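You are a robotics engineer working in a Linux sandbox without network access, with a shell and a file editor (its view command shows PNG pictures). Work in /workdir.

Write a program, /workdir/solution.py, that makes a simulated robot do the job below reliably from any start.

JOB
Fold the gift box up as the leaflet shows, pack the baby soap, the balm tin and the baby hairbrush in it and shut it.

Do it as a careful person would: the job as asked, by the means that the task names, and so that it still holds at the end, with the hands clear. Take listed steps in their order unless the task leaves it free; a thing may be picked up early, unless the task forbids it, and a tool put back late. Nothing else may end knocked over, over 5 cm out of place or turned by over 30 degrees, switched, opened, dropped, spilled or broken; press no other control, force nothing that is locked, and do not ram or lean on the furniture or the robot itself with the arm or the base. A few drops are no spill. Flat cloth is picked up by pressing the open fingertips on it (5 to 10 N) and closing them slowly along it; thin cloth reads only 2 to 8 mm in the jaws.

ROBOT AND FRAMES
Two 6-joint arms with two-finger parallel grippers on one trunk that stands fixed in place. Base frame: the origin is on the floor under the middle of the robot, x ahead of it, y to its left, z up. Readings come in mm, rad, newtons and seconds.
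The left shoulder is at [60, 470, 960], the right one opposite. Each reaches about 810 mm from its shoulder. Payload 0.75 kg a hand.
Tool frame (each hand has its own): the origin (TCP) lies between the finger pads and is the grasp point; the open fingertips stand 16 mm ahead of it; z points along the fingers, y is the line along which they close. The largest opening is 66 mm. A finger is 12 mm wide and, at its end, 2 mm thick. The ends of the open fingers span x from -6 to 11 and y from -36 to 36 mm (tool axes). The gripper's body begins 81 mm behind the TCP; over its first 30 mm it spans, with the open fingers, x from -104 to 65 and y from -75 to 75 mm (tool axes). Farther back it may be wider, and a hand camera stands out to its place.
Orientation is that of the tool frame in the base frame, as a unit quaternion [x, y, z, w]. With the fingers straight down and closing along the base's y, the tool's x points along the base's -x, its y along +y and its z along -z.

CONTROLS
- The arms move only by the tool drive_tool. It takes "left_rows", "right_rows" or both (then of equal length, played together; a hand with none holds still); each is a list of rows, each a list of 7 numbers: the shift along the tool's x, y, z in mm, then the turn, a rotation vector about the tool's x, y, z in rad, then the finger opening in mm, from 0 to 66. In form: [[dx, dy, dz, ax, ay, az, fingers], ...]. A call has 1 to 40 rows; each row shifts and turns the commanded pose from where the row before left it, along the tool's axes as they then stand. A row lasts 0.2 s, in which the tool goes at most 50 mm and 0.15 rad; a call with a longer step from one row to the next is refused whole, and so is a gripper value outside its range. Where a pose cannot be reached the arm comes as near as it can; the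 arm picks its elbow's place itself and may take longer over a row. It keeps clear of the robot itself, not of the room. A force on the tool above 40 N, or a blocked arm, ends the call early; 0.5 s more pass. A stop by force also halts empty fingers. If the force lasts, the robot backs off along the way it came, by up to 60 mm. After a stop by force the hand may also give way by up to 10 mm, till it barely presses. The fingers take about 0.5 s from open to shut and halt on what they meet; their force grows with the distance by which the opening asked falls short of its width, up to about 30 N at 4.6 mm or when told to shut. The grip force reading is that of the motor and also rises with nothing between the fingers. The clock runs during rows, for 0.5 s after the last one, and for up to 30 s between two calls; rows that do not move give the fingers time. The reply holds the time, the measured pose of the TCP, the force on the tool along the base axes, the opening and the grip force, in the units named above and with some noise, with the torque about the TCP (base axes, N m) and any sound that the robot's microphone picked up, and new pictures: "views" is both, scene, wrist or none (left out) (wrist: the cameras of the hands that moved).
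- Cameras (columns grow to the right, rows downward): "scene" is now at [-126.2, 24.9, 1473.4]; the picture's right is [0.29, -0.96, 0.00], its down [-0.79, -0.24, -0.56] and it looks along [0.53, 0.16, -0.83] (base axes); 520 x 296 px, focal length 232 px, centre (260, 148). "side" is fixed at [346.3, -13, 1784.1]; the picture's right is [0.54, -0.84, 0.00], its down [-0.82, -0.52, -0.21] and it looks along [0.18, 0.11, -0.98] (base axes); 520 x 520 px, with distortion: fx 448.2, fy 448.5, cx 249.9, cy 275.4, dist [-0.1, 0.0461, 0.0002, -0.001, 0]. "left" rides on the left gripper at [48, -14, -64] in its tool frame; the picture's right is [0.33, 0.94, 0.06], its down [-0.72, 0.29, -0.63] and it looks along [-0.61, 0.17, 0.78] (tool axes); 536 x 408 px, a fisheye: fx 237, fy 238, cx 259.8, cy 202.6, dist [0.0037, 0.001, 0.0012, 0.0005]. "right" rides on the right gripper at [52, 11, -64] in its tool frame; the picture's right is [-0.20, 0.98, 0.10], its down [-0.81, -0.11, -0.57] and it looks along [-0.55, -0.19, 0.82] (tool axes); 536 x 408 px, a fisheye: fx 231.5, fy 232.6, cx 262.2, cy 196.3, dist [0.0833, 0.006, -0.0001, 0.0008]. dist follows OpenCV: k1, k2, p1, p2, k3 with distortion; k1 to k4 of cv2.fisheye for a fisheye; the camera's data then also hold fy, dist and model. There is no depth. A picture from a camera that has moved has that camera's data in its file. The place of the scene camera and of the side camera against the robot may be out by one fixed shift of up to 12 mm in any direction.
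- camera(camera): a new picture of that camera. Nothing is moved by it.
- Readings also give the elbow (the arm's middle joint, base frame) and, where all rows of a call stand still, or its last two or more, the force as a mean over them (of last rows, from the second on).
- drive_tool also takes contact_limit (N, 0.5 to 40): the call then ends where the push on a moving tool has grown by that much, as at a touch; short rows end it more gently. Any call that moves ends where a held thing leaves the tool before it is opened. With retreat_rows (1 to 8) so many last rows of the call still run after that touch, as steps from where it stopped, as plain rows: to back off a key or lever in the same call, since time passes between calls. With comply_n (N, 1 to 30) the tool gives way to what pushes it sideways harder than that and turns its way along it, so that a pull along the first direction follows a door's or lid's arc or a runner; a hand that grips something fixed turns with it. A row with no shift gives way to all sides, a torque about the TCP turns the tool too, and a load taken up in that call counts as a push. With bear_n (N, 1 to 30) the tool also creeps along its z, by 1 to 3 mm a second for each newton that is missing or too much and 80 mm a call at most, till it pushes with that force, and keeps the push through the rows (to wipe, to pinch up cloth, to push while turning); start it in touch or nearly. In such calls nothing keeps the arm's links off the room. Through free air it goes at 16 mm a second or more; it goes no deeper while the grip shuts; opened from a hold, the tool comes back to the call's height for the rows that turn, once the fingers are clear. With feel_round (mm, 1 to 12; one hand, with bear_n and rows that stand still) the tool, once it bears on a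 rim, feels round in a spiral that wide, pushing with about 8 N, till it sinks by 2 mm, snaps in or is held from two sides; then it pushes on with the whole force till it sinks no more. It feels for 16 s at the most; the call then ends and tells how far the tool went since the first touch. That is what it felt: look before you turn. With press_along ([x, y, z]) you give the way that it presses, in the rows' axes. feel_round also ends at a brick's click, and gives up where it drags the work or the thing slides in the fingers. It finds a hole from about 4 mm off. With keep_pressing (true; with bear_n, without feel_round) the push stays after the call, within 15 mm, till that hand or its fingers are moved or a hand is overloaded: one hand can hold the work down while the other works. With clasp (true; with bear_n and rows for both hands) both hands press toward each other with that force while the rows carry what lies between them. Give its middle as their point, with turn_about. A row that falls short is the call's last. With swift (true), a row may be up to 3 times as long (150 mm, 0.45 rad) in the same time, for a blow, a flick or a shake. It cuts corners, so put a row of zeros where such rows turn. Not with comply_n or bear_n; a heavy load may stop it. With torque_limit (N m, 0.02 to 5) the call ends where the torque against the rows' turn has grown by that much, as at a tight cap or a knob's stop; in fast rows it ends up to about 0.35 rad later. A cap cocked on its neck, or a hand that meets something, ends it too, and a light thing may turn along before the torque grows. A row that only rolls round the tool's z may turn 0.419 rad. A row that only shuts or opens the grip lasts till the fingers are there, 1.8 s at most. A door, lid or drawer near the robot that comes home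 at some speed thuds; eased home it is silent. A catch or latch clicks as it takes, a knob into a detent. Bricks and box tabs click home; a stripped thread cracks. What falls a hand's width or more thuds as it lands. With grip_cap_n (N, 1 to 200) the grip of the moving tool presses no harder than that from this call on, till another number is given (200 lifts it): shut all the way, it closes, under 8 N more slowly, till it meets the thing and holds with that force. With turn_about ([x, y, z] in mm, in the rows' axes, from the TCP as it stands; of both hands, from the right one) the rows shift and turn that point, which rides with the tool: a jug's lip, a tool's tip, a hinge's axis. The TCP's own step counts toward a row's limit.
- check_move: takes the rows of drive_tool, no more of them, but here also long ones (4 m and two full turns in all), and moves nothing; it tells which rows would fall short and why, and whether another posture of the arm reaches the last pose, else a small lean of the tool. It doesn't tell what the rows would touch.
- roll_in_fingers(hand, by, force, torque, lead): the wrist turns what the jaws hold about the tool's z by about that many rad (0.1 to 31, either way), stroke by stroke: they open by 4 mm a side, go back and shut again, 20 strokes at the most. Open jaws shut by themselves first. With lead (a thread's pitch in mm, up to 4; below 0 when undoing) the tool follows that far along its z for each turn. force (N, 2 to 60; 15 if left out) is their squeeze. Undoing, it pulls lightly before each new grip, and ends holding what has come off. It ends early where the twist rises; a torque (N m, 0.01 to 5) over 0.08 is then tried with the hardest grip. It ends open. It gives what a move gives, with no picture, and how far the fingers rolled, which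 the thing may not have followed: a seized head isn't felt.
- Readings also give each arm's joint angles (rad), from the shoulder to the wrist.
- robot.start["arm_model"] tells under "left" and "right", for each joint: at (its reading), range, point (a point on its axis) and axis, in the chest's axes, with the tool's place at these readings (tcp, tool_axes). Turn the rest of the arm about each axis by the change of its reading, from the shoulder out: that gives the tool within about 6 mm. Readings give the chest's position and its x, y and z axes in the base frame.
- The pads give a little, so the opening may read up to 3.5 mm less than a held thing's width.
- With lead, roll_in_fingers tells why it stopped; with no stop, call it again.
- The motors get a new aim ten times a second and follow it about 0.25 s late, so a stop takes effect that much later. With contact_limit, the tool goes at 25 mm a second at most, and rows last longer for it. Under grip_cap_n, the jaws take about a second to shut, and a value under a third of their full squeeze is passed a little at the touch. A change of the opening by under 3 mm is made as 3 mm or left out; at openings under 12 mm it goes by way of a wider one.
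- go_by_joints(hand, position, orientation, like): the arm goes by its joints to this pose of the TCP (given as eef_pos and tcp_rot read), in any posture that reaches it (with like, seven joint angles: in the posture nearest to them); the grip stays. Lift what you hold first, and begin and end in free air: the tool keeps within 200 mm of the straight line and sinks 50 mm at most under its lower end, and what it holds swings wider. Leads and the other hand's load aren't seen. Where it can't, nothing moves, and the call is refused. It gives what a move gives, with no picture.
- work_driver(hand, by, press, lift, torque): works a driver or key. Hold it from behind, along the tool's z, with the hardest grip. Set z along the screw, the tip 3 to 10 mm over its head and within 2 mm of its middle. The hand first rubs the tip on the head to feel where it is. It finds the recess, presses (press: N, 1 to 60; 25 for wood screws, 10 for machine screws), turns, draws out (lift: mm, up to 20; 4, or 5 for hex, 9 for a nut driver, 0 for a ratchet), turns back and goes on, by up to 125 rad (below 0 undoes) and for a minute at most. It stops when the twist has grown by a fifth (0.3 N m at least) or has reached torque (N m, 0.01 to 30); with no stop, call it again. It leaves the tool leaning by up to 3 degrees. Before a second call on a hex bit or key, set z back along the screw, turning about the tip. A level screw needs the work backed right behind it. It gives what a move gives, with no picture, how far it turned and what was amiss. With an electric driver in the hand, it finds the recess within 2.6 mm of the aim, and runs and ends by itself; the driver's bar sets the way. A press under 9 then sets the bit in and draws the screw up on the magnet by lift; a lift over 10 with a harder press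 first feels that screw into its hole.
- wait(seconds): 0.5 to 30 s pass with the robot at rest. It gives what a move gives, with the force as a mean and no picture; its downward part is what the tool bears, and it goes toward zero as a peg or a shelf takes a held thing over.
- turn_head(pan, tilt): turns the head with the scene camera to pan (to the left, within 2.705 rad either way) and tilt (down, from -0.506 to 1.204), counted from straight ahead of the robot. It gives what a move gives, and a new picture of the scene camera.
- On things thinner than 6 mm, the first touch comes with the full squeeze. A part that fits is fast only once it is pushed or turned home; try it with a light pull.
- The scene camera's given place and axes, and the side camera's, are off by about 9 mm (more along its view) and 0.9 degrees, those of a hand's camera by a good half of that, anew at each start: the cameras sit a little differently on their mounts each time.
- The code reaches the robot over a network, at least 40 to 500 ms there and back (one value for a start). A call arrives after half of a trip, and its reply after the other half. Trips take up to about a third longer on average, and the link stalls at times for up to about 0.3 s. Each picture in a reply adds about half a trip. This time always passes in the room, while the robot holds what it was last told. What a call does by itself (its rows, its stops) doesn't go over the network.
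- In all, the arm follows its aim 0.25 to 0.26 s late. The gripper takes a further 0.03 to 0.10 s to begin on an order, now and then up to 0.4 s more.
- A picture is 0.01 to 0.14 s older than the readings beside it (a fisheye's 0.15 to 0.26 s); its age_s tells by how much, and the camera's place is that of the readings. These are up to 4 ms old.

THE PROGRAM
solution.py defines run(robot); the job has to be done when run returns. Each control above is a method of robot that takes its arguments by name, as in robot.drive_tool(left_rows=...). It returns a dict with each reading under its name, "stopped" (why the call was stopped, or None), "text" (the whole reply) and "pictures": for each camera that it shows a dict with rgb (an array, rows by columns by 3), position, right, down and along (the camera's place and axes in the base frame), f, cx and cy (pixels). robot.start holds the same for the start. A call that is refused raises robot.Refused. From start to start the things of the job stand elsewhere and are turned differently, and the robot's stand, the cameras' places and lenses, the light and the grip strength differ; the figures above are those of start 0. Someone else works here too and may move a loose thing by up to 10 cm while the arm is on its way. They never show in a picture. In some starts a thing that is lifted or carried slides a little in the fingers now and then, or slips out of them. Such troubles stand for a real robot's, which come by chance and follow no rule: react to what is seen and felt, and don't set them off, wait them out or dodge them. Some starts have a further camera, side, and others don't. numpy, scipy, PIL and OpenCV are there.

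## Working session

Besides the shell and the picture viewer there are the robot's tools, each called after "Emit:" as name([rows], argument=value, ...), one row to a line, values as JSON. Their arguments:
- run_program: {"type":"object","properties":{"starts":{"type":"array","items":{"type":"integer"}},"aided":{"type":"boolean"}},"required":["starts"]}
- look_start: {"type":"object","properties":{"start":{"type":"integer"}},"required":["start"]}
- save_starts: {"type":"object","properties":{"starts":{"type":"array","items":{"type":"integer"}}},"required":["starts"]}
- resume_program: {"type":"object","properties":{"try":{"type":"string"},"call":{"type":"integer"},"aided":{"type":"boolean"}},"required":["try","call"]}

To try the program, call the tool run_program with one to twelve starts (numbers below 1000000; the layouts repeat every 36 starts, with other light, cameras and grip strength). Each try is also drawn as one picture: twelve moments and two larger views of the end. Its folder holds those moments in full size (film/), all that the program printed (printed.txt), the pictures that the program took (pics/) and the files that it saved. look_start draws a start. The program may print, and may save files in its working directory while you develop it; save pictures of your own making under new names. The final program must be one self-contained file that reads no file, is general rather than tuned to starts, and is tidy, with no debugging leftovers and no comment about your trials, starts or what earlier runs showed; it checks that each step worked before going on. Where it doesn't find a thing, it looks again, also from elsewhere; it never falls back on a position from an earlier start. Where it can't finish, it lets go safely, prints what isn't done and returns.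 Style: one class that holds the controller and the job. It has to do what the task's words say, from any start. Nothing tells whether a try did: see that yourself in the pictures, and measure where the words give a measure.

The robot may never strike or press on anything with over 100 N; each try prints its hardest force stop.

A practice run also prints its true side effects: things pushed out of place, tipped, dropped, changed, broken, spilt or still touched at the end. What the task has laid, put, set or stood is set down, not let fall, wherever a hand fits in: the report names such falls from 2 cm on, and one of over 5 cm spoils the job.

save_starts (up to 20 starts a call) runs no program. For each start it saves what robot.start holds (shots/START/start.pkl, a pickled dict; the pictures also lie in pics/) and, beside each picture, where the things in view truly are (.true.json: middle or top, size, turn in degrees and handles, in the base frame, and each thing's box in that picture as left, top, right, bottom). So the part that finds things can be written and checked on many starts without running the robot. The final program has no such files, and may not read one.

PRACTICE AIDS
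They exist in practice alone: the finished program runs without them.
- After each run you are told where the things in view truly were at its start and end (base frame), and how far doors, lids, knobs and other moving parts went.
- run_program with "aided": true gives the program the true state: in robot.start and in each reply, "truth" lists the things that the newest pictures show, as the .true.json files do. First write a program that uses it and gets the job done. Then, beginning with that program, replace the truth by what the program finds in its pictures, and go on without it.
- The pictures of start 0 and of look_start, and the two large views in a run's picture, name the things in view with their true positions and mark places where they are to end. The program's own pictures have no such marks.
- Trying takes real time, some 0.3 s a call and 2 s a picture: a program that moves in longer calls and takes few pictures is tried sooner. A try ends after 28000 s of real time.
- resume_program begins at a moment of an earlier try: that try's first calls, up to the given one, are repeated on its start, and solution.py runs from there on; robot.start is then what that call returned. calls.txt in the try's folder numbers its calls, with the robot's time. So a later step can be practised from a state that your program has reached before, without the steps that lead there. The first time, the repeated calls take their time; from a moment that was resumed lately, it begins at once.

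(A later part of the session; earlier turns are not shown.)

View /workdir/tmp/v.png

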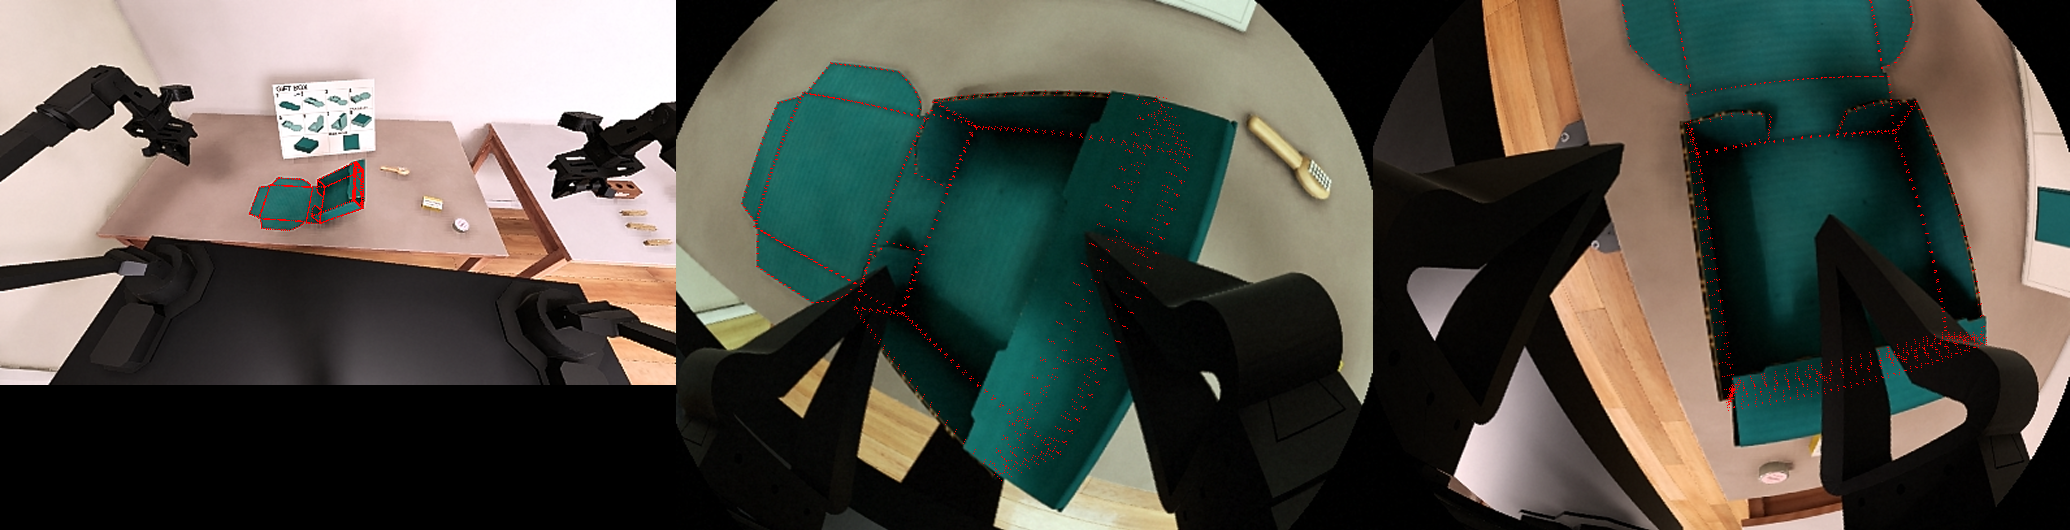

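```bash
cd /workdir && ls && wc -c src/*.py && cat x2.py && cat xr.py
```

```text
cal.py
dev.py
dev2.py
dry.py
e1.py
e10.py
e11.py
e12.py
e2.py
e3.py
e4.py
e5.py
e6.py
e7.py
e8.py
e9.py
ed.py
fl.sh
kin.py
lib0.py
mk.sh
mk2.sh
out.txt
pics
pr.sh
runs
sh1.sh
shots
show.py
solution.py
src
src_lift_baseline
src_run107
src_run108
start0
tmp
vis.py
x.py
x0.py
x2.py
xr.py
 14056 src/a_geom.py
  5835 src/aid.py
 14605 src/b_pix.py
 16899 src/c_ctrl.py
 19337 src/d_see.py
 22838 src/e_fold.py
  7294 src/f_slide.py
 12942 src/g_pack.py
  7125 src/h_job.py
120931 total
def run(robot):
    j=None
    for run_,call in RESUMES if robot.start.get('clock',1)>0 else ():
        L=pickle.load(open(f'/workdir/runs/{run_}/log.pkl','rb'));t=[e['r'] for e in L[:call+1] if 'left_eef_pos' in e['r']][-1];del L
        if all(np.abs(np.subtract(t[a+'_eef_pos'],robot.start[a+'_eef_pos'])).max()<3 for a in ARMS): j=Aided(robot,(run_,call));break
    try:
        if j: body(j,run_,call)
        else: j=Aided(robot);j.work()
    except Exception:
        import traceback;print(traceback.format_exc()[-600:])
    j.save()
RESUMES=[('107_start221',1176)]
def body(j,run_,call):
    j.loud=['shut'];j.fold_and_pack()
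def run(robot):
    j=None
    for run_,call in RESUMES if robot.start.get('clock',1)>0 else ():
        L=pickle.load(open(f'/workdir/runs/{run_}/log.pkl','rb'));t=[e['r'] for e in L[:call+1] if 'left_eef_pos' in e['r']][-1];del L
        if all(np.abs(np.subtract(t[a+'_eef_pos'],robot.start[a+'_eef_pos'])).max()<3 for a in ARMS): j=Aided(robot,(run_,call));break
    try:
        if j: body(j,run_,call)
        else: j=Aided(robot);j.work()
    except Exception:
        import traceback;print(traceback.format_exc()[-600:])
    j.save()
```

```bash
cd /workdir && cat src/h_job.py && cat src/e_fold.py
```

```text
    # ---- The job

    def survey(self):
        """Find the box, the table and the leaflet, and calibrate from a safe height."""
        for arm in ARMS:
            self.view_of(arm, self.robot.start["pictures"][arm])
        self.drive({arm: [(q, 66.0, ZERO, np.zeros(6)) for q in self.route(arm, [PARKED])] for arm in ARMS})
        self.robot.turn_head(pan=0.12, tilt=0.88)
        view = self.snap("scene")
        if self.find_box(view) < 0.25:
            raise Setback("the box is not to be seen")
        self.find_leaflet(view)
        self.calibrate(4, [280])
        self.find_leaflet(view)
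        self.find_table(view)
        self.margin = 0.0

    def arrange(self):
        """Bring the box to where both hands reach it, with room round it."""
        self.find_things(self.head_view())
        poses, costs = self.berths()
        goal = poses[costs.argmin()]
        around = [goal + [x, y, 0, 0] for x, y in product((-25, 25), (-20, 20))]
        self.clear_way([*np.linspace(self.pose, goal, 6), *around])
        self.slide_box(goal)

    def let_go(self):
        """Free the hands from whatever they touch, and lift them."""
        for arm in ARMS:
            here = self.here(arm)
            self.move({arm: [here._replace(grip=min(66.0, self.opening(arm) + 16))] * 3}, grip_cap_n=FIRM)
        for arm in sorted(ARMS, key=lambda arm: -self.tip_in_box(arm)[2]):
            if self.tip_in_box(arm)[2] < 130:
                self.withdraw(arm)

    def attempt(self, action, *details):
        """Whether an action goes through; after a setback the hands are freed."""
        for first in (True, False, False, False):
            try:
                action(*details) if first else self.let_go()
                return first
            except (Setback, self.robot.Refused) as setback:
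                print("Setback:", str(setback).split("(the")[0])
        return False

    def bite_step(self, name, *moved):
        return Step(title := f"fold the {name}", self.plan_bite, self.bite, (name, self.tries[title]), (name, *moved))

    def rolled(self):
        return self.angles["front wall"] > 82

    def tipped(self):
        return self.angles["floor"] > 10

    def lid_slope(self):
        return self.angles["back wall"] + self.angles["lid"]

    def wall_step(self):
        """The next step for the side walls, their ears and the front wall."""
        angle, chain = self.angles, ("front wall", *EARS)
        presses = self.tries[title := "press the tabs home"]
        if self.rolled():
            home = presses >= (1 if self.clicks >= 2 else 3)
            return None if home else Step(title, self.plan_home, self.press_home, ((0, 47, -47)[presses], -86, 31), chain)
        self.clicks = self.tries[title] = 0
        for side, ears in EARS.items():
            if angle[side] < 50:
                return self.bite_step(side)
            tries = self.tries[title := f"set the {side} upright"]
            if angle[side] < (95, 88, 86, 82, 80, 0)[tries] and max(angle[ear] for ear in ears) < 25:
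                return Step(title, self.plan_side, self.fold_side, (side, 157 + 2 * min(tries, 2)), (side, *ears))
        for side, ear in ((side, ear) for side in EARS for ear in EARS[side]):
            tries = self.tries[title := f"fold the {ear}"]
            if angle[ear] < (86 if tries < 3 and angle["front wall"] < 30 else 72):
                return Step(title, self.plan_ear, self.fold_ear, (ear, 169 + 2 * tries), (side, *EARS[side]))
        if self.front_edge()[1] < 8:
            return self.bite_step("inner wall")
        if angle["front wall"] < 30:
            return Step("raise the front wall", self.plan_rise, self.raise_front, (), chain)
        for side in EARS:
            if angle[side] < 87 and self.tries[f"true the {side}"] < 3:
                return Step(f"true the {side}", self.plan_true, self.true_side, (side,), (side,))
        return Step(title := "roll the inner wall in", self.plan_roll, self.roll_front, (self.tries[title],), chain)

    def lid_step(self):
        """The next step for the lid and what goes under it."""
        angle = self.angles
        if self.lid_slope() > 150:
            shut = self.lid_slope() > (170 if self.tries[title := "press the lid down"] else 175)
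            return None if shut else Step(title, self.plan_home, self.press_home, (0, -72, 12), ("back wall",))
        for name, enough in (("right wing", 92), ("left wing", 92), ("flap", 42)):
            set_well = angle[name] >= enough and self.bent[name] >= 120 - 4 * self.tries[f"fold the {name}"]
            if not set_well and not self.tries["set the tray down"]:
                if self.tipped():
                    return self.bite_step(name, "floor")
                if self.lid_slope() > 33 and self.tries["tip the tray up"] < 2 * self.tries["fold the back wall"]:
                    return Step("tip the tray up", self.plan_tow, self.tow, (np.zeros(4), -42), ("floor",))
                return Step("fold the back wall", self.plan_tip, self.tip_tray, (), ("floor",))
        if self.tipped():
            return Step("set the tray down", self.plan_tow, self.tow, (np.zeros(4), angle["floor"]), ("floor",))
        for name in PACKING_ORDER:
            if name not in self.packed:
                return Step(f"pack the {name}", self.plan_pack, self.pack, (name,), ())
        for name in ("left wing", "right wing"):
            if angle[name] < 91 and self.tries[title := f"bend the {name} in"] <= self.tries["shut the lid"]:
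                return Step(title, self.plan_wing, self.bend_wing, (name,), (name,))
        return Step("shut the lid", self.plan_shut, self.shut_lid, (), ("back wall", "flap"))

    def do(self, step):
        self.bring_within_reach(step)
        self.clear_way([self.pose], 20)
        step.act(step.plan(*step.details), *step.details)

    def fold_and_pack(self):
        """Do what the box still needs, measuring it after every step."""
        while step := self.wall_step() or self.lid_step():
            if self.tries[step.title] >= {self.bite: 14, self.pack: 9}.get(step.act, 5):
                raise Setback(f"could not {step.title}")
            self.tries[step.title] += 1
            self.attempt(self.do, step)
            self.insist(self.look, *step.moved)

    def insist(self, action, *details):
        if not any(self.attempt(action, *details) for _ in range(3)):
            raise Setback(f"could not {action.__name__}")

    def work(self):
        """Do the job, or as much of it as can be done, and leave the hands clear."""
        try:
            self.insist(self.survey)
            self.insist(self.arrange)
            self.insist(self.calibrate, 8, [150, 220])
            self.fold_and_pack()
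            print("The box is folded, packed and shut.")
        except Setback as setback:
            left = ["fold the walls"] * bool(self.wall_step()) + [f"pack the {name}" for name in SIZES if name not in self.packed]
            print(f"Giving up: {setback}. Not done: {', '.join(left + ['shut the lid'])}.")
        for arm in ARMS:
            self.attempt(self.park, arm)

    # ---- Folding

    def hold_down(self, arm, hold, force):
        """Press shut fingers on something; tell by how much it lies higher than believed."""
        above, down = hold
        self.reach(arm, above)
        self.move({arm: [Way(down.tip + 7 * Z, down.rot)]})
        self.settle(arm, within=2.5)
        self.move({arm: [down._replace(push=-min(force, 9) * Z)]}, pace=4)
        higher = np.clip(self.miss(arm)[2], -3, 4) * Z
        self.move({arm: [shifted(down, higher)._replace(push=-force * Z)]})
        return higher

    def here(self, arm):
        tip, rot = self.fingertips(arm)
        return Way(self.in_box(tip), spin(Z, -self.pose[3]) @ rot, self.grip[arm])

    def withdraw(self, *arms, by=70.0):
        """Ease off where the hands are, then lift them."""
        self.move({arm: [shifted(self.here(arm), lift * Z) for lift in (0, 10, by)] for arm in arms})
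        if min(self.miss(arm)[2] for arm in arms) < -28:
            raise Setback("a finger is caught")

    def plan_bite(self, name, _):
        middle, out, width, places, _ = FLAT_FOLDS[name]
        stages, options = [(width - 62, -2, 66), (-35, BITE_TILT, 50), (-44, 25, 20)], []
        if self.tipped():
            stages.append((-35, RELEASE_TILT, 66))
        for place, sway, roll in product(places, (-36, -27, -15, 0, 15, 27, 36), (-90, 90)):
            jaws = Jaws(middle + place * np.cross(Z, out), out, pointing(bearing(-out), 0, sway, roll))
            ways = [astride(jaws, *at) for at in stages]
            if self.borne(jaws.crease + (width - 62) * out):
                options.append(((sway / 15) ** 2 + (place / 70) ** 2, [shifted(ways[0], 70 * Z), *ways], jaws))
        return self.choose(options, self.standing(but=[name]))

    def heel(self, arm, jaws):
        """How far out from the crease the inner finger stands."""
        here = self.here(arm)
        across = here.rot[:, 1] * np.sign(here.rot[:, 1] @ jaws.out)
        return (here.tip - self.opening(arm) / 2 * across - jaws.crease) @ jaws.out

    def opening(self, arm):
        return self.reading[arm + "_grip_width"]

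    def press_on(self, arm, force):
        """The push to ask for, so that a hand that presses down goes on with this force."""
        return (self.push[arm][2] - 0.6 * (force - self.reading[arm + "_force"][2])) * Z

    def pry(self, arm, jaws, width, harder):
        """Lift a flat panel's edge by friction. The jaws stop short of the panel's width, so that it cannot buckle."""
        for tilt, cap in ((-2.6, 9), (0.5, 11), (6, 13), (15, 14), (24, 14), (BITE_TILT, 13)):
            way = astride(jaws, self.heel(arm, jaws), tilt, self.opening(arm) - 3 * (tilt < 0))
            way = way._replace(grip=width - 1, push=self.press_on(arm, BITE_PRESS) - 3 * jaws.out)
            self.move({arm: [way] * (4 if tilt < 0 else 1)}, pace=0.7 if tilt > 1 else 1.5, grip_cap_n=cap + harder)
            if self.opening(arm) < width + 0.5:
                return

    def roll_over(self, arm, jaws, edge, angle, goal):
        """Take the edge of a panel that stands at an angle farther round, but not beyond a goal."""
        low = angle <= 30
        steps = [(1, 9), (10, 11), (22, 12), (BITE_TILT, 12)] if low else [(1, 9), (15, 16), (BITE_TILT, 20), (BITE_TILT, 20)]
        if angle > 50:
            steps.append((min(BITE_TILT, 185 - goal), 20))
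        for n, (tilt, cap) in enumerate(steps):
            heel, opening = self.heel(arm, jaws), self.opening(arm)
            if low and opening < edge + 0.5:
                return
            at_goal = -heel * np.sin(np.radians(goal)) / np.sin(np.radians(goal - BITE_TILT))
            least = max(opening - 13, 19, at_goal - 3, (edge + 1) * low)
            way = astride(jaws, heel, tilt, max(least, opening - np.interp(angle, (20, 45), (0 if n else 3, 13))))
            way = way._replace(grip=least, push=self.press_on(arm, BITE_PRESS + 1))
            self.move({arm: [way] * (1 if n else 4)}, pace=np.interp(angle, (5, 25), (1.2, 3)), grip_cap_n=cap)

    def bite(self, plan, name, tries):
        """With one finger pressing beside the crease, push a panel's edge with the other and roll it over."""
        (_, arm, (_, _, jaws)), fold = plan, FLAT_FOLDS[name]
        angle = min(self.angles[name] + (name == "inner wall") * self.angles["wall top"], fold.overbend - 63)
        edge, height = fold.width * np.cos(np.radians(angle)) + angle / 30, fold.width * np.sin(np.radians(angle))
        level = astride(jaws, max(edge - 62, -fold.width - 2), -2.6 if angle < 6 else 1, 66)
        self.park(OTHER[arm])
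        self.reach(arm, shifted(level, 70 * Z))
        self.move({arm: [shifted(level, (6 + height) * Z)]})
        self.settle(arm)
        if height > 3:
            self.move({arm: [shifted(level, 5 * Z)]}, pace=15)
        self.move({arm: [level, level._replace(push=-BITE_PRESS * Z)]}, pace=3)
        if angle < 6:
            self.pry(arm, jaws, fold.width, 1.5 * (tries % 4))
        else:
            self.roll_over(arm, jaws, edge, angle, fold.overbend)
        across = spin(Z, -self.pose[3]) @ self.fingertips(arm, self.aim[arm])[1][:, 1]
        heel, tilt = self.heel(arm, jaws), np.degrees(np.arctan(across[2] / (across @ jaws.out)))
        spanned = (self.opening(arm) + heel * np.cos(np.radians(tilt))) / fold.width
        self.bent[name] = max(self.bent[name], tilt + np.degrees(np.arccos(np.clip(spanned, -1, 1))))
        ways = [astride(jaws, heel, tilt, wider)._replace(push=-10 * Z) for wider in np.r_[self.opening(arm):66:5, 66]]
        if self.tipped():                                     # the least pull on the edge would rock the box
            ways.append(astride(jaws, heel, RELEASE_TILT, 66)._replace(push=-10 * Z))
        self.move({arm: [ways[0]._replace(grip=self.grip[arm]), *ways]})
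        self.withdraw(arm)

    def plan_side(self, side, overbend):
        crease, out, options = PANELS[side].hinge, unit(PANELS[side].hinge), []
        sweep = np.r_[self.angles[side] - 14, np.linspace(self.angles[side], 140, 7), np.linspace(140, overbend, 3)[1:]]
        for y, (rot, cost) in product((-35, 0, 35), zip(ANY_TURNS, ANY_COSTS)):
            if rot[:, 2] @ out < 0.4:
                ends, ways = np.vstack([finger_section(rot, Z, 15), finger_section(rot, Z, -5)]) * [1, 0, 1], []
                for angle, a in zip(sweep, np.radians(sweep)):
                    radial, ahead = np.cos(a) * out + np.sin(a) * Z, np.cos(a) * Z - np.sin(a) * out
                    corner = ends[(ends @ ahead).argmax()]    # the flank meets the wall's edge, or the tip its face
                    tip = crease + y * Y + (47 if corner[2] > 10 else 39) * radial - CARD / 2 * ahead - corner
                    ways.append(Way(tip, rot, 0.0, np.interp(angle, (138, 155), (6, 17)) * ahead * bool(ways)))
                ways = [shifted(ways[0], 13 * out + 50 * Z), shifted(ways[0], 13 * out), *ways[1:]]
                options.append((cost + abs(y) / 50 + max(0, -(ends @ out).min() - 10) / 2, ways[:2] + ways[4::3], ways))
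        return self.pairs(options, [side], lambda arm: self.holds(arm, product(-out[0] * np.array([5, 40]), (-55, 0, 55))))[0]

    def fold_side(self, plan, *_):
        """Sweep a half-raised side wall far over, while the other hand holds the floor down."""
        _, arm, (_, _, ways), hold = plan
        self.park(arm)
        self.hold_down(OTHER[arm], hold, 18)
        self.reach(arm, ways[0])
        self.settle(arm, within=2.5)
        self.move({arm: ways[1:2]}, pace=15)
        self.settle(arm, within=2.5, tries=2)
        self.move({arm: ways[2:-3]}, pace=7)
        self.track(arm, ways[-3:] + ways[-1:])
        self.move({arm: [way._replace(push=ZERO) for way in ways[-3:-8:-1]]}, pace=8)
        self.withdraw(arm, by=55)
        self.withdraw(OTHER[arm])

    def plan_ear(self, name, overbend):
        side = PANELS[name].parent
        (up, inward), out = self.side_axes(side), unit(PANELS[name].hinge)
        crease, options = PANELS[side].hinge + PANELS[name].hinge + 29 * up, []
        sweep = np.radians(np.linspace(self.angles[name] - 18, overbend, 10))
        for rot, cost in zip(ANY_TURNS, ANY_COSTS):
            ends = np.vstack([finger_section(rot, up, 18), finger_section(rot, up, -5)])
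            ways = []
            for a in sweep:
                radial, ahead = np.cos(a) * out + np.sin(a) * inward, np.cos(a) * inward - np.sin(a) * out
                tip = crease + (38 - ends.mean(0) @ radial) * radial - ((ends @ ahead).max() + CARD / 2) * ahead
                ways.append(Way(tip, rot, 0.0, 1.4 * ahead * bool(ways)))
            ways = [Way(ways[0].tip + 50 * Z, rot), *ways]
            options.append((cost, ways[:2] + ways[4::3], ways))
        return self.pairs(options, [name], lambda arm: self.holds(arm, [(0, -out[1] * y) for y in (25, 40, 52)], side), side)[0]

    def fold_ear(self, plan, *_):
        """Sweep an ear far round, while the other hand holds the floor down and props the side wall."""
        _, arm, (_, _, ways), hold = plan
        self.park(arm)
        self.hold_down(OTHER[arm], hold, 10)
        self.reach(arm, ways[0])
        self.settle(arm, within=2.5)
        self.move({arm: ways[1:2]}, pace=15)
        self.move({arm: ways[2:-1]}, pace=7)
        self.track(arm, ways[-1:] * 2, pace=7)
        self.move({arm: [way._replace(push=ZERO) for way in ways[-2:-7:-1]]}, pace=12)
        self.withdraw(arm, by=55)
        self.withdraw(OTHER[arm])

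    def plan_press(self, spots, moving):
        """A hand that comes down with shut fingers across an edge that runs along x, at one of these spots."""
        options = [(cost + 4 * rank, [Way(spot + (overhang(rot) + height) * Z, rot) for height in (45, 0)], None)
                   for rank, spot in enumerate(spots) for rot, cost in zip(ANY_TURNS, ANY_COSTS)
                   if abs(rot[1, 0]) > 0.85 and abs(rot[2, 0]) < 0.1 and self.borne(spot)]
        return self.choose(options, self.standing(but=moving))

    def plan_true(self, side):
        frames, spots = panel_frames(np.zeros(4), self.angles), []
        for ear in EARS[side][::-1]:
            rot, shift = frames[ear]
            edge = shift + rot @ (133.6 * unit(PANELS[side].hinge) + 120 * unit(PANELS[ear].hinge))
            spots.append(np.r_[edge[:2], 45.5])
        return self.plan_press(spots, [side])

    def true_side(self, plan, _):
        """Set a side wall upright by pressing one of its ears down to the floor."""
        _, arm, (_, (above, down), _) = plan
        self.park(OTHER[arm])
        self.reach(arm, above)
        self.move({arm: [shifted(down, 13 * Z)]})
        self.settle(arm)
        self.move({arm: [down._replace(push=-2 * Z)]}, pace=3)
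        self.withdraw(arm)

    def plan_front(self, path):
        """A hand that takes its leading fingertip along a path round the front crease, and one that holds the box."""
        options = []
        for x, sway, roll in product((-35, 0, 35), (-32, -16, 0, 16, 32), (-90, 90)):
            ways = []
            for y, z, lean, grip, *push in path:
                rot = turn(X, lean) @ pointing(90, 0, sway, roll)
                tip = PANELS["front wall"].hinge + [x, y, z + overhang(rot)] - grip / 2 * turn(X, lean) @ Y
                ways.append(Way(tip, rot, grip, np.r_[0, push]))
            ways = [shifted(ways[0], 60 * Z), *ways]
            options.append(((sway / 22) ** 2 + (x / 50) ** 2, ways[-1::-2], ways))
        spots = list(product((-45, -25, 0, 25, 45), (10, 35, 55)))
        return self.pairs(options, FRONT, lambda arm: [h for h in self.holds(arm, spots) if h[1][0].rot[2, 2] < -0.78])[0]

    def begin_front(self, plan, force):
        _, arm, (_, _, ways), hold = plan
        self.park(arm)
        self.hold_down(OTHER[arm], hold, force)
        self.reach(arm, ways[0])
        self.move({arm: ways[1:2]})
        self.settle(arm, within=2)
        return arm, ways[2:]

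    def front_edge(self):
        rot, shift = panel_frames(np.zeros(4), self.angles)["inner wall"]
        return (shift + rot @ [0, -195, 0] - PANELS["front wall"].hinge)[1:]

    def plan_rise(self):
        y, z = self.front_edge()
        below = min(z - 1.5, 12)
        path = [(y - 14, z - below, 28, 0, 0, 0), (y - 1, z - below, 28, 0, 4, 0)]
        for a in np.radians(np.arange(bearing([-y, z]) + 14, 108, 12)):
            path.append((-94 * np.cos(a) - 1, 94 * np.sin(a) - below, 28, 0, np.interp(a, (0.4, 1), (4.5, 2)), 0))
        return self.plan_front(path)

    def raise_front(self, plan):
        """Take the inner wall's edge on a fingertip round the front crease."""
        arm, ways = self.begin_front(plan, 16)
        for way in ways:
            self.track(arm, [way])
        self.move({arm: [shifted(way, 15 * Z)._replace(push=ZERO) for way in ways[-2:-5:-1]]})
        self.withdraw(arm, by=40)
        self.withdraw(OTHER[arm])

    def plan_roll(self, tries):
        """The wall's top crease folds only under a push close to it: the closer, the more the inner wall is bent."""
        low = np.interp(self.angles["wall top"] + self.angles["inner wall"], (15, 35, 70), (1, 5, 6)) + tries
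        arc, height = np.radians(np.linspace(self.angles["front wall"] + 8, 86, 4)), 66 - low
        path = [(min(self.front_edge()[0], -40) - 16, height * np.sin(arc[0]), 30, 44, 0, 0)]
        path += [(-height * np.cos(a), height * np.sin(a), 30, 44, 2, 0) for a in arc]
        path += [(y - n * low / 3, z - low, lean, grip, ahead + low / 2, down)
                 for n, (y, z, lean, grip, ahead, down) in enumerate(TUCK_PATH[:3])]
        return self.plan_front(path + TUCK_PATH[3:])

    def roll_front(self, plan, _):
        """One finger takes the inner wall over the ears and down, while the other backs the front wall."""
        arm, ways = self.begin_front(plan, 17)
        for way in ways:
            self.track(arm, [way])
            self.check_free(arm)
        for grip in (19, 13, 7, 0):
            way = shifted(ways[-1], (max(grip + 4, 9) - ways[-1].grip) / 2 * Y)
            self.move({arm: [way._replace(grip=grip, push=ZERO)] * 3})
        base = self.here(arm)
        self.move({arm: [base._replace(push=-9 * Y)] * 2})
        for grip in (13, 17, 21, 25):
            way = shifted(base, -(grip - 8.4) / 2 * Y)._replace(grip=grip, push=-9 * Y)
            self.move({arm: [way] * 3})
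        for force in range(8, -7, -1):
            self.move({arm: [way._replace(push=-force * Y)] * 8})
        self.move({arm: [self.here(arm)._replace(grip=66.0)] * 4}, grip_cap_n=FIRM)
        self.withdraw(arm)
        self.withdraw(OTHER[arm])

    def plan_home(self, x, y, _):
        return self.plan_press([np.array([x, y, WALL + CARD])], [*FRONT, "back wall"])

    def press_home(self, plan, _x, _y, most):
        """Press on the top of the box: on the rolled wall, so that its tabs go into their slots, or on the lid."""
        _, arm, (_, (above, down), _) = plan
        self.park(OTHER[arm])
        self.hold_down(arm, (above, down), 5)
        for force in (*range(5, most, 7), most):
            self.move({arm: [down._replace(push=-force * Z)]})
        self.withdraw(arm)

    # ---- The lid

    def plan_tip(self):
        sweep, options = np.r_[np.linspace(self.angles["floor"] + self.angles["back wall"], 93, 12), np.linspace(84, 38, 7)], []
        forces = np.r_[np.full(13, 10), 9, 8, 7, 6, 5, 3]
        frames = [panel_frames(np.zeros(4), {"floor": angle})["floor"] for angle in sweep]
        for lean, sway, roll in product((25, 38, 50), range(-36, 37, 12), (90, -90, 180)):
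            ways = []
            for angle, force, (axes, shift) in zip(sweep, forces, frames):
                rot = turn(X, np.interp(angle, (0, 90), (33, lean))) @ pointing(90, 0, sway, roll)
                tip = shift + axes @ [0, -93.1 - abs(axes[:, 1] @ rot[:, :2]) @ [4.85, 1.56], 17]
                ways.append(Way(tip, rot, 0.0, axes @ [0, force, force / 10]))
            start, end = (Way(ways[k].tip - by * frames[k][0][:, 1], ways[k].rot) for k, by in ((0, 9), (-1, 15)))
            ways = [shifted(start, [0, -20, 60]), start, *ways, end]
            options.append(((sway / 25) ** 2 + abs(lean - 38) / 15 + (roll == 180), ways[:2] + ways[4::3], ways))
        holds = {}
        for arm in ARMS:                                      # the way in has to be free before the tray is tipped
            ways_in = [(cost, [shifted(down, -by * down.rot[:, 2]) for by in (65, 45)], down)
                       for cost, (_, down), _ in self.holds(arm, [(0, 128)])]
            holds[arm] = [(cost, [ways[0], down], None) for _, (cost, ways, down), _ in self.rate(arm, ways_in, self.standing())]
        angles, self.angles = self.angles, self.angles | {"floor": 90, "back wall": 0}
        try:
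            return self.pairs(options, ["floor"], holds.get)[0]
        finally:
            self.angles = angles

    def tip_tray(self, plan):
        """Fold the back crease by tipping the tray onto its held back wall, and work the crease until it has set.

        The tray then stays half up, so that the lid still lies flat for its wings and flap to be folded.
        """
        arm, ways = self.begin_front(plan, 18)
        up, down = ways[:12], ways[12:-1]
        self.move({arm: [ways[0]._replace(push=ZERO), ways[0]]}, pace=4)
        for part in (up[1:3], up[3:7], up[7:], down):
            self.move({arm: part}, pace=8)
            self.check_free(arm)
        for part in [down[::-1] + up[-1:], down] * 11:
            self.move({arm: part}, pace=13)
            self.check_free(arm)
        self.move({arm: ways[-1:]}, pace=2)
        self.withdraw(arm, by=40)
        self.withdraw(OTHER[arm])

    def plan_wing(self, name):
        axes, shift = panel_frames(np.zeros(4), self.angles)["lid"]
        out, options = unit(PANELS[name].hinge), []
        for y, lean, sway, roll in product((207, 240), range(0, 46, 9), (13, 19), (0, 180)):
            rot = turn(X, lean) @ pointing(90, 0, -sway * out[0], roll)
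            grasp = Way(shift + axes @ (77 * out + [0, y, 22]), rot, 36.0)
            options.append((20 * (1 + rot[:, 2] @ axes[:, 2]), [shifted(grasp, -55 * rot[:, 2]), grasp], None))
        return self.choose(options, self.standing(but=[name]))

    def bend_wing(self, plan, _):
        """Pinch a wing with slanted fingers, so that it comes to rest leaning in and will pass the side wall."""
        _, arm, (_, (above, grasp), _) = plan
        self.park(OTHER[arm])
        self.reach(arm, above)
        self.settle(arm, within=2.5)
        self.move({arm: [grasp]}, pace=15)
        self.shut_on(arm, grasp, 12)
        self.move({arm: [grasp] * 3 + [above]}, pace=15, grip_cap_n=FIRM)

    def behind_lid(self, rot, back, lid):
        """The way that has shut fingers against the lid's far edge or its outer face."""
        axes, shift = panel_frames(np.zeros(4), {"back wall": back, "lid": lid})["lid"]
        edge, inward = shift + axes @ [0, 315.9, 0], axes[:, 2]
        tip = edge - np.interp(back + lid, *(LOW_PUSH if self.angles["lid"] > 18 else HIGH_PUSH)) * axes[:, 1]
        if back + lid < 90:
            below = min(25, edge[2] - overhang(rot) - 2)
            tip = edge - below * Z - finger_section(rot, Z, below)[:, 1].min() * Y
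        depth = ((tip - edge + finger_section(rot, Z, -9)) @ inward).max() + CARD / 2
        return Way(tip - max(depth, 0) * inward, rot, 0.0, 1.2 * inward)

    def tucks(self, arm):
        """Options for taking the flap's edge on a finger in over the front wall's crest, and for barring the box's way before."""
        rot, shift = panel_frames(np.zeros(4), {"back wall": 90, "lid": 70, "flap": 60})["flap"]
        edge, options = shift + rot @ (356 * Y), []
        for sway, (roll, lean) in product((-30, -15, 0, 15, 30), ((180, 22), (90, 27), (-90, 27))):
            rot, low = (turn(X, angle) @ pointing(90, 0, sway, roll) for angle in (lean, 47))
            face = finger_section(rot, Z, 14)[:, 1].max()
            start, end = edge - [0, face + 9, 14], np.array([0, -77 - face, WALL + 5 + overhang(rot)])
            barring = Way(np.array([0, -96 - finger_section(low, Z, -9)[:, 1].max(), 22]), low)
            ways = [Way(start + [0, -45, 25], rot), Way(end, rot, 0.0, 4 * Y), barring, Way(start, rot), Way(start + 9 * Y, rot, 0.0, 2 * Y)]
            options.append(((sway / 22) ** 2 + (abs(roll) == 90), ways, None))
        return options

    def plan_shut(self):
        back, lid = min(self.angles["back wall"], 70), min(self.angles["lid"], 50)
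        swings, options = np.r_[np.linspace(back + lid, 126, 8), 134, 142, 150, 157, 160, 174, 181], []
        backs = np.interp(swings, (back + lid, min(181, 90 + lid + min(lid, 10))), (back, 90))
        for sway, roll in product((-30, -15, 0, 15, 30), (90, -90)):
            ways = []
            for swing, back in zip(swings, backs):
                tilt = turn(X, -np.interp(swing, (60, 120), (38, 28)))
                way = self.behind_lid(tilt @ pointing(-90, 0, sway, roll), back, swing - back)
                ways.append(shifted(way, 33 * tilt @ Y)._replace(grip=66.0))
            start = shifted(ways[0], 45 * Y)._replace(push=ZERO)
            ways = [shifted(start, 90 * Z), start, *ways]
            options.append(((sway / 22) ** 2, ways[:2] + ways[2::2], ways))
        return self.pairs(options, ["back wall"], self.tucks)[0]

    def shut_lid(self, plan):
        """One hand swings the lid over; the other holds the box, and then guides the flap in."""
        _, arm, (_, _, ways), (ready, tucked, barring, *approach) = plan
        other = OTHER[arm]
        self.park(arm)
        crest = Way(np.array([0, -88, WALL + CARD / 2 + overhang(ready.rot)]), ready.rot)
        self.hold_down(other, (shifted(crest, 60 * Z), crest), 14)
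        self.move({other: [crest._replace(push=3 * Y - 14 * Z)]})
        self.reach(arm, ways[0])
        self.move({arm: ways[1:2]})
        self.move({arm: ways[2:-7]}, pace=10)
        self.withdraw(other, by=25)
        self.move({other: [ready, shifted(barring, -12 * Y)]})
        self.settle(other, within=2)
        self.move({other: [barring]}, pace=6)
        for way in ways[-7:-2] + ways[-3:-2]:                 # the rear finger comes down behind the back wall
            self.track(arm, [way], pace=10)
            self.check_free(arm)
        self.move({other: [shifted(barring, -40 * Y), ready, approach[0]]})
        self.settle(other, within=2)
        self.move({other: [approach[1], tucked]}, pace=4)
        self.move({arm: [ways[-2]._replace(push=-10 * Z)]}, pace=3)
        self.move({other: [Way(tucked.tip + [0, -20, 8], tucked.rot), ready]})
        self.move({arm: [ways[-1]._replace(push=-16 * Z)]}, pace=3)
        self.move({arm: [shifted(self.here(arm), [0, 10, 10])]})
        self.withdraw(arm)
```

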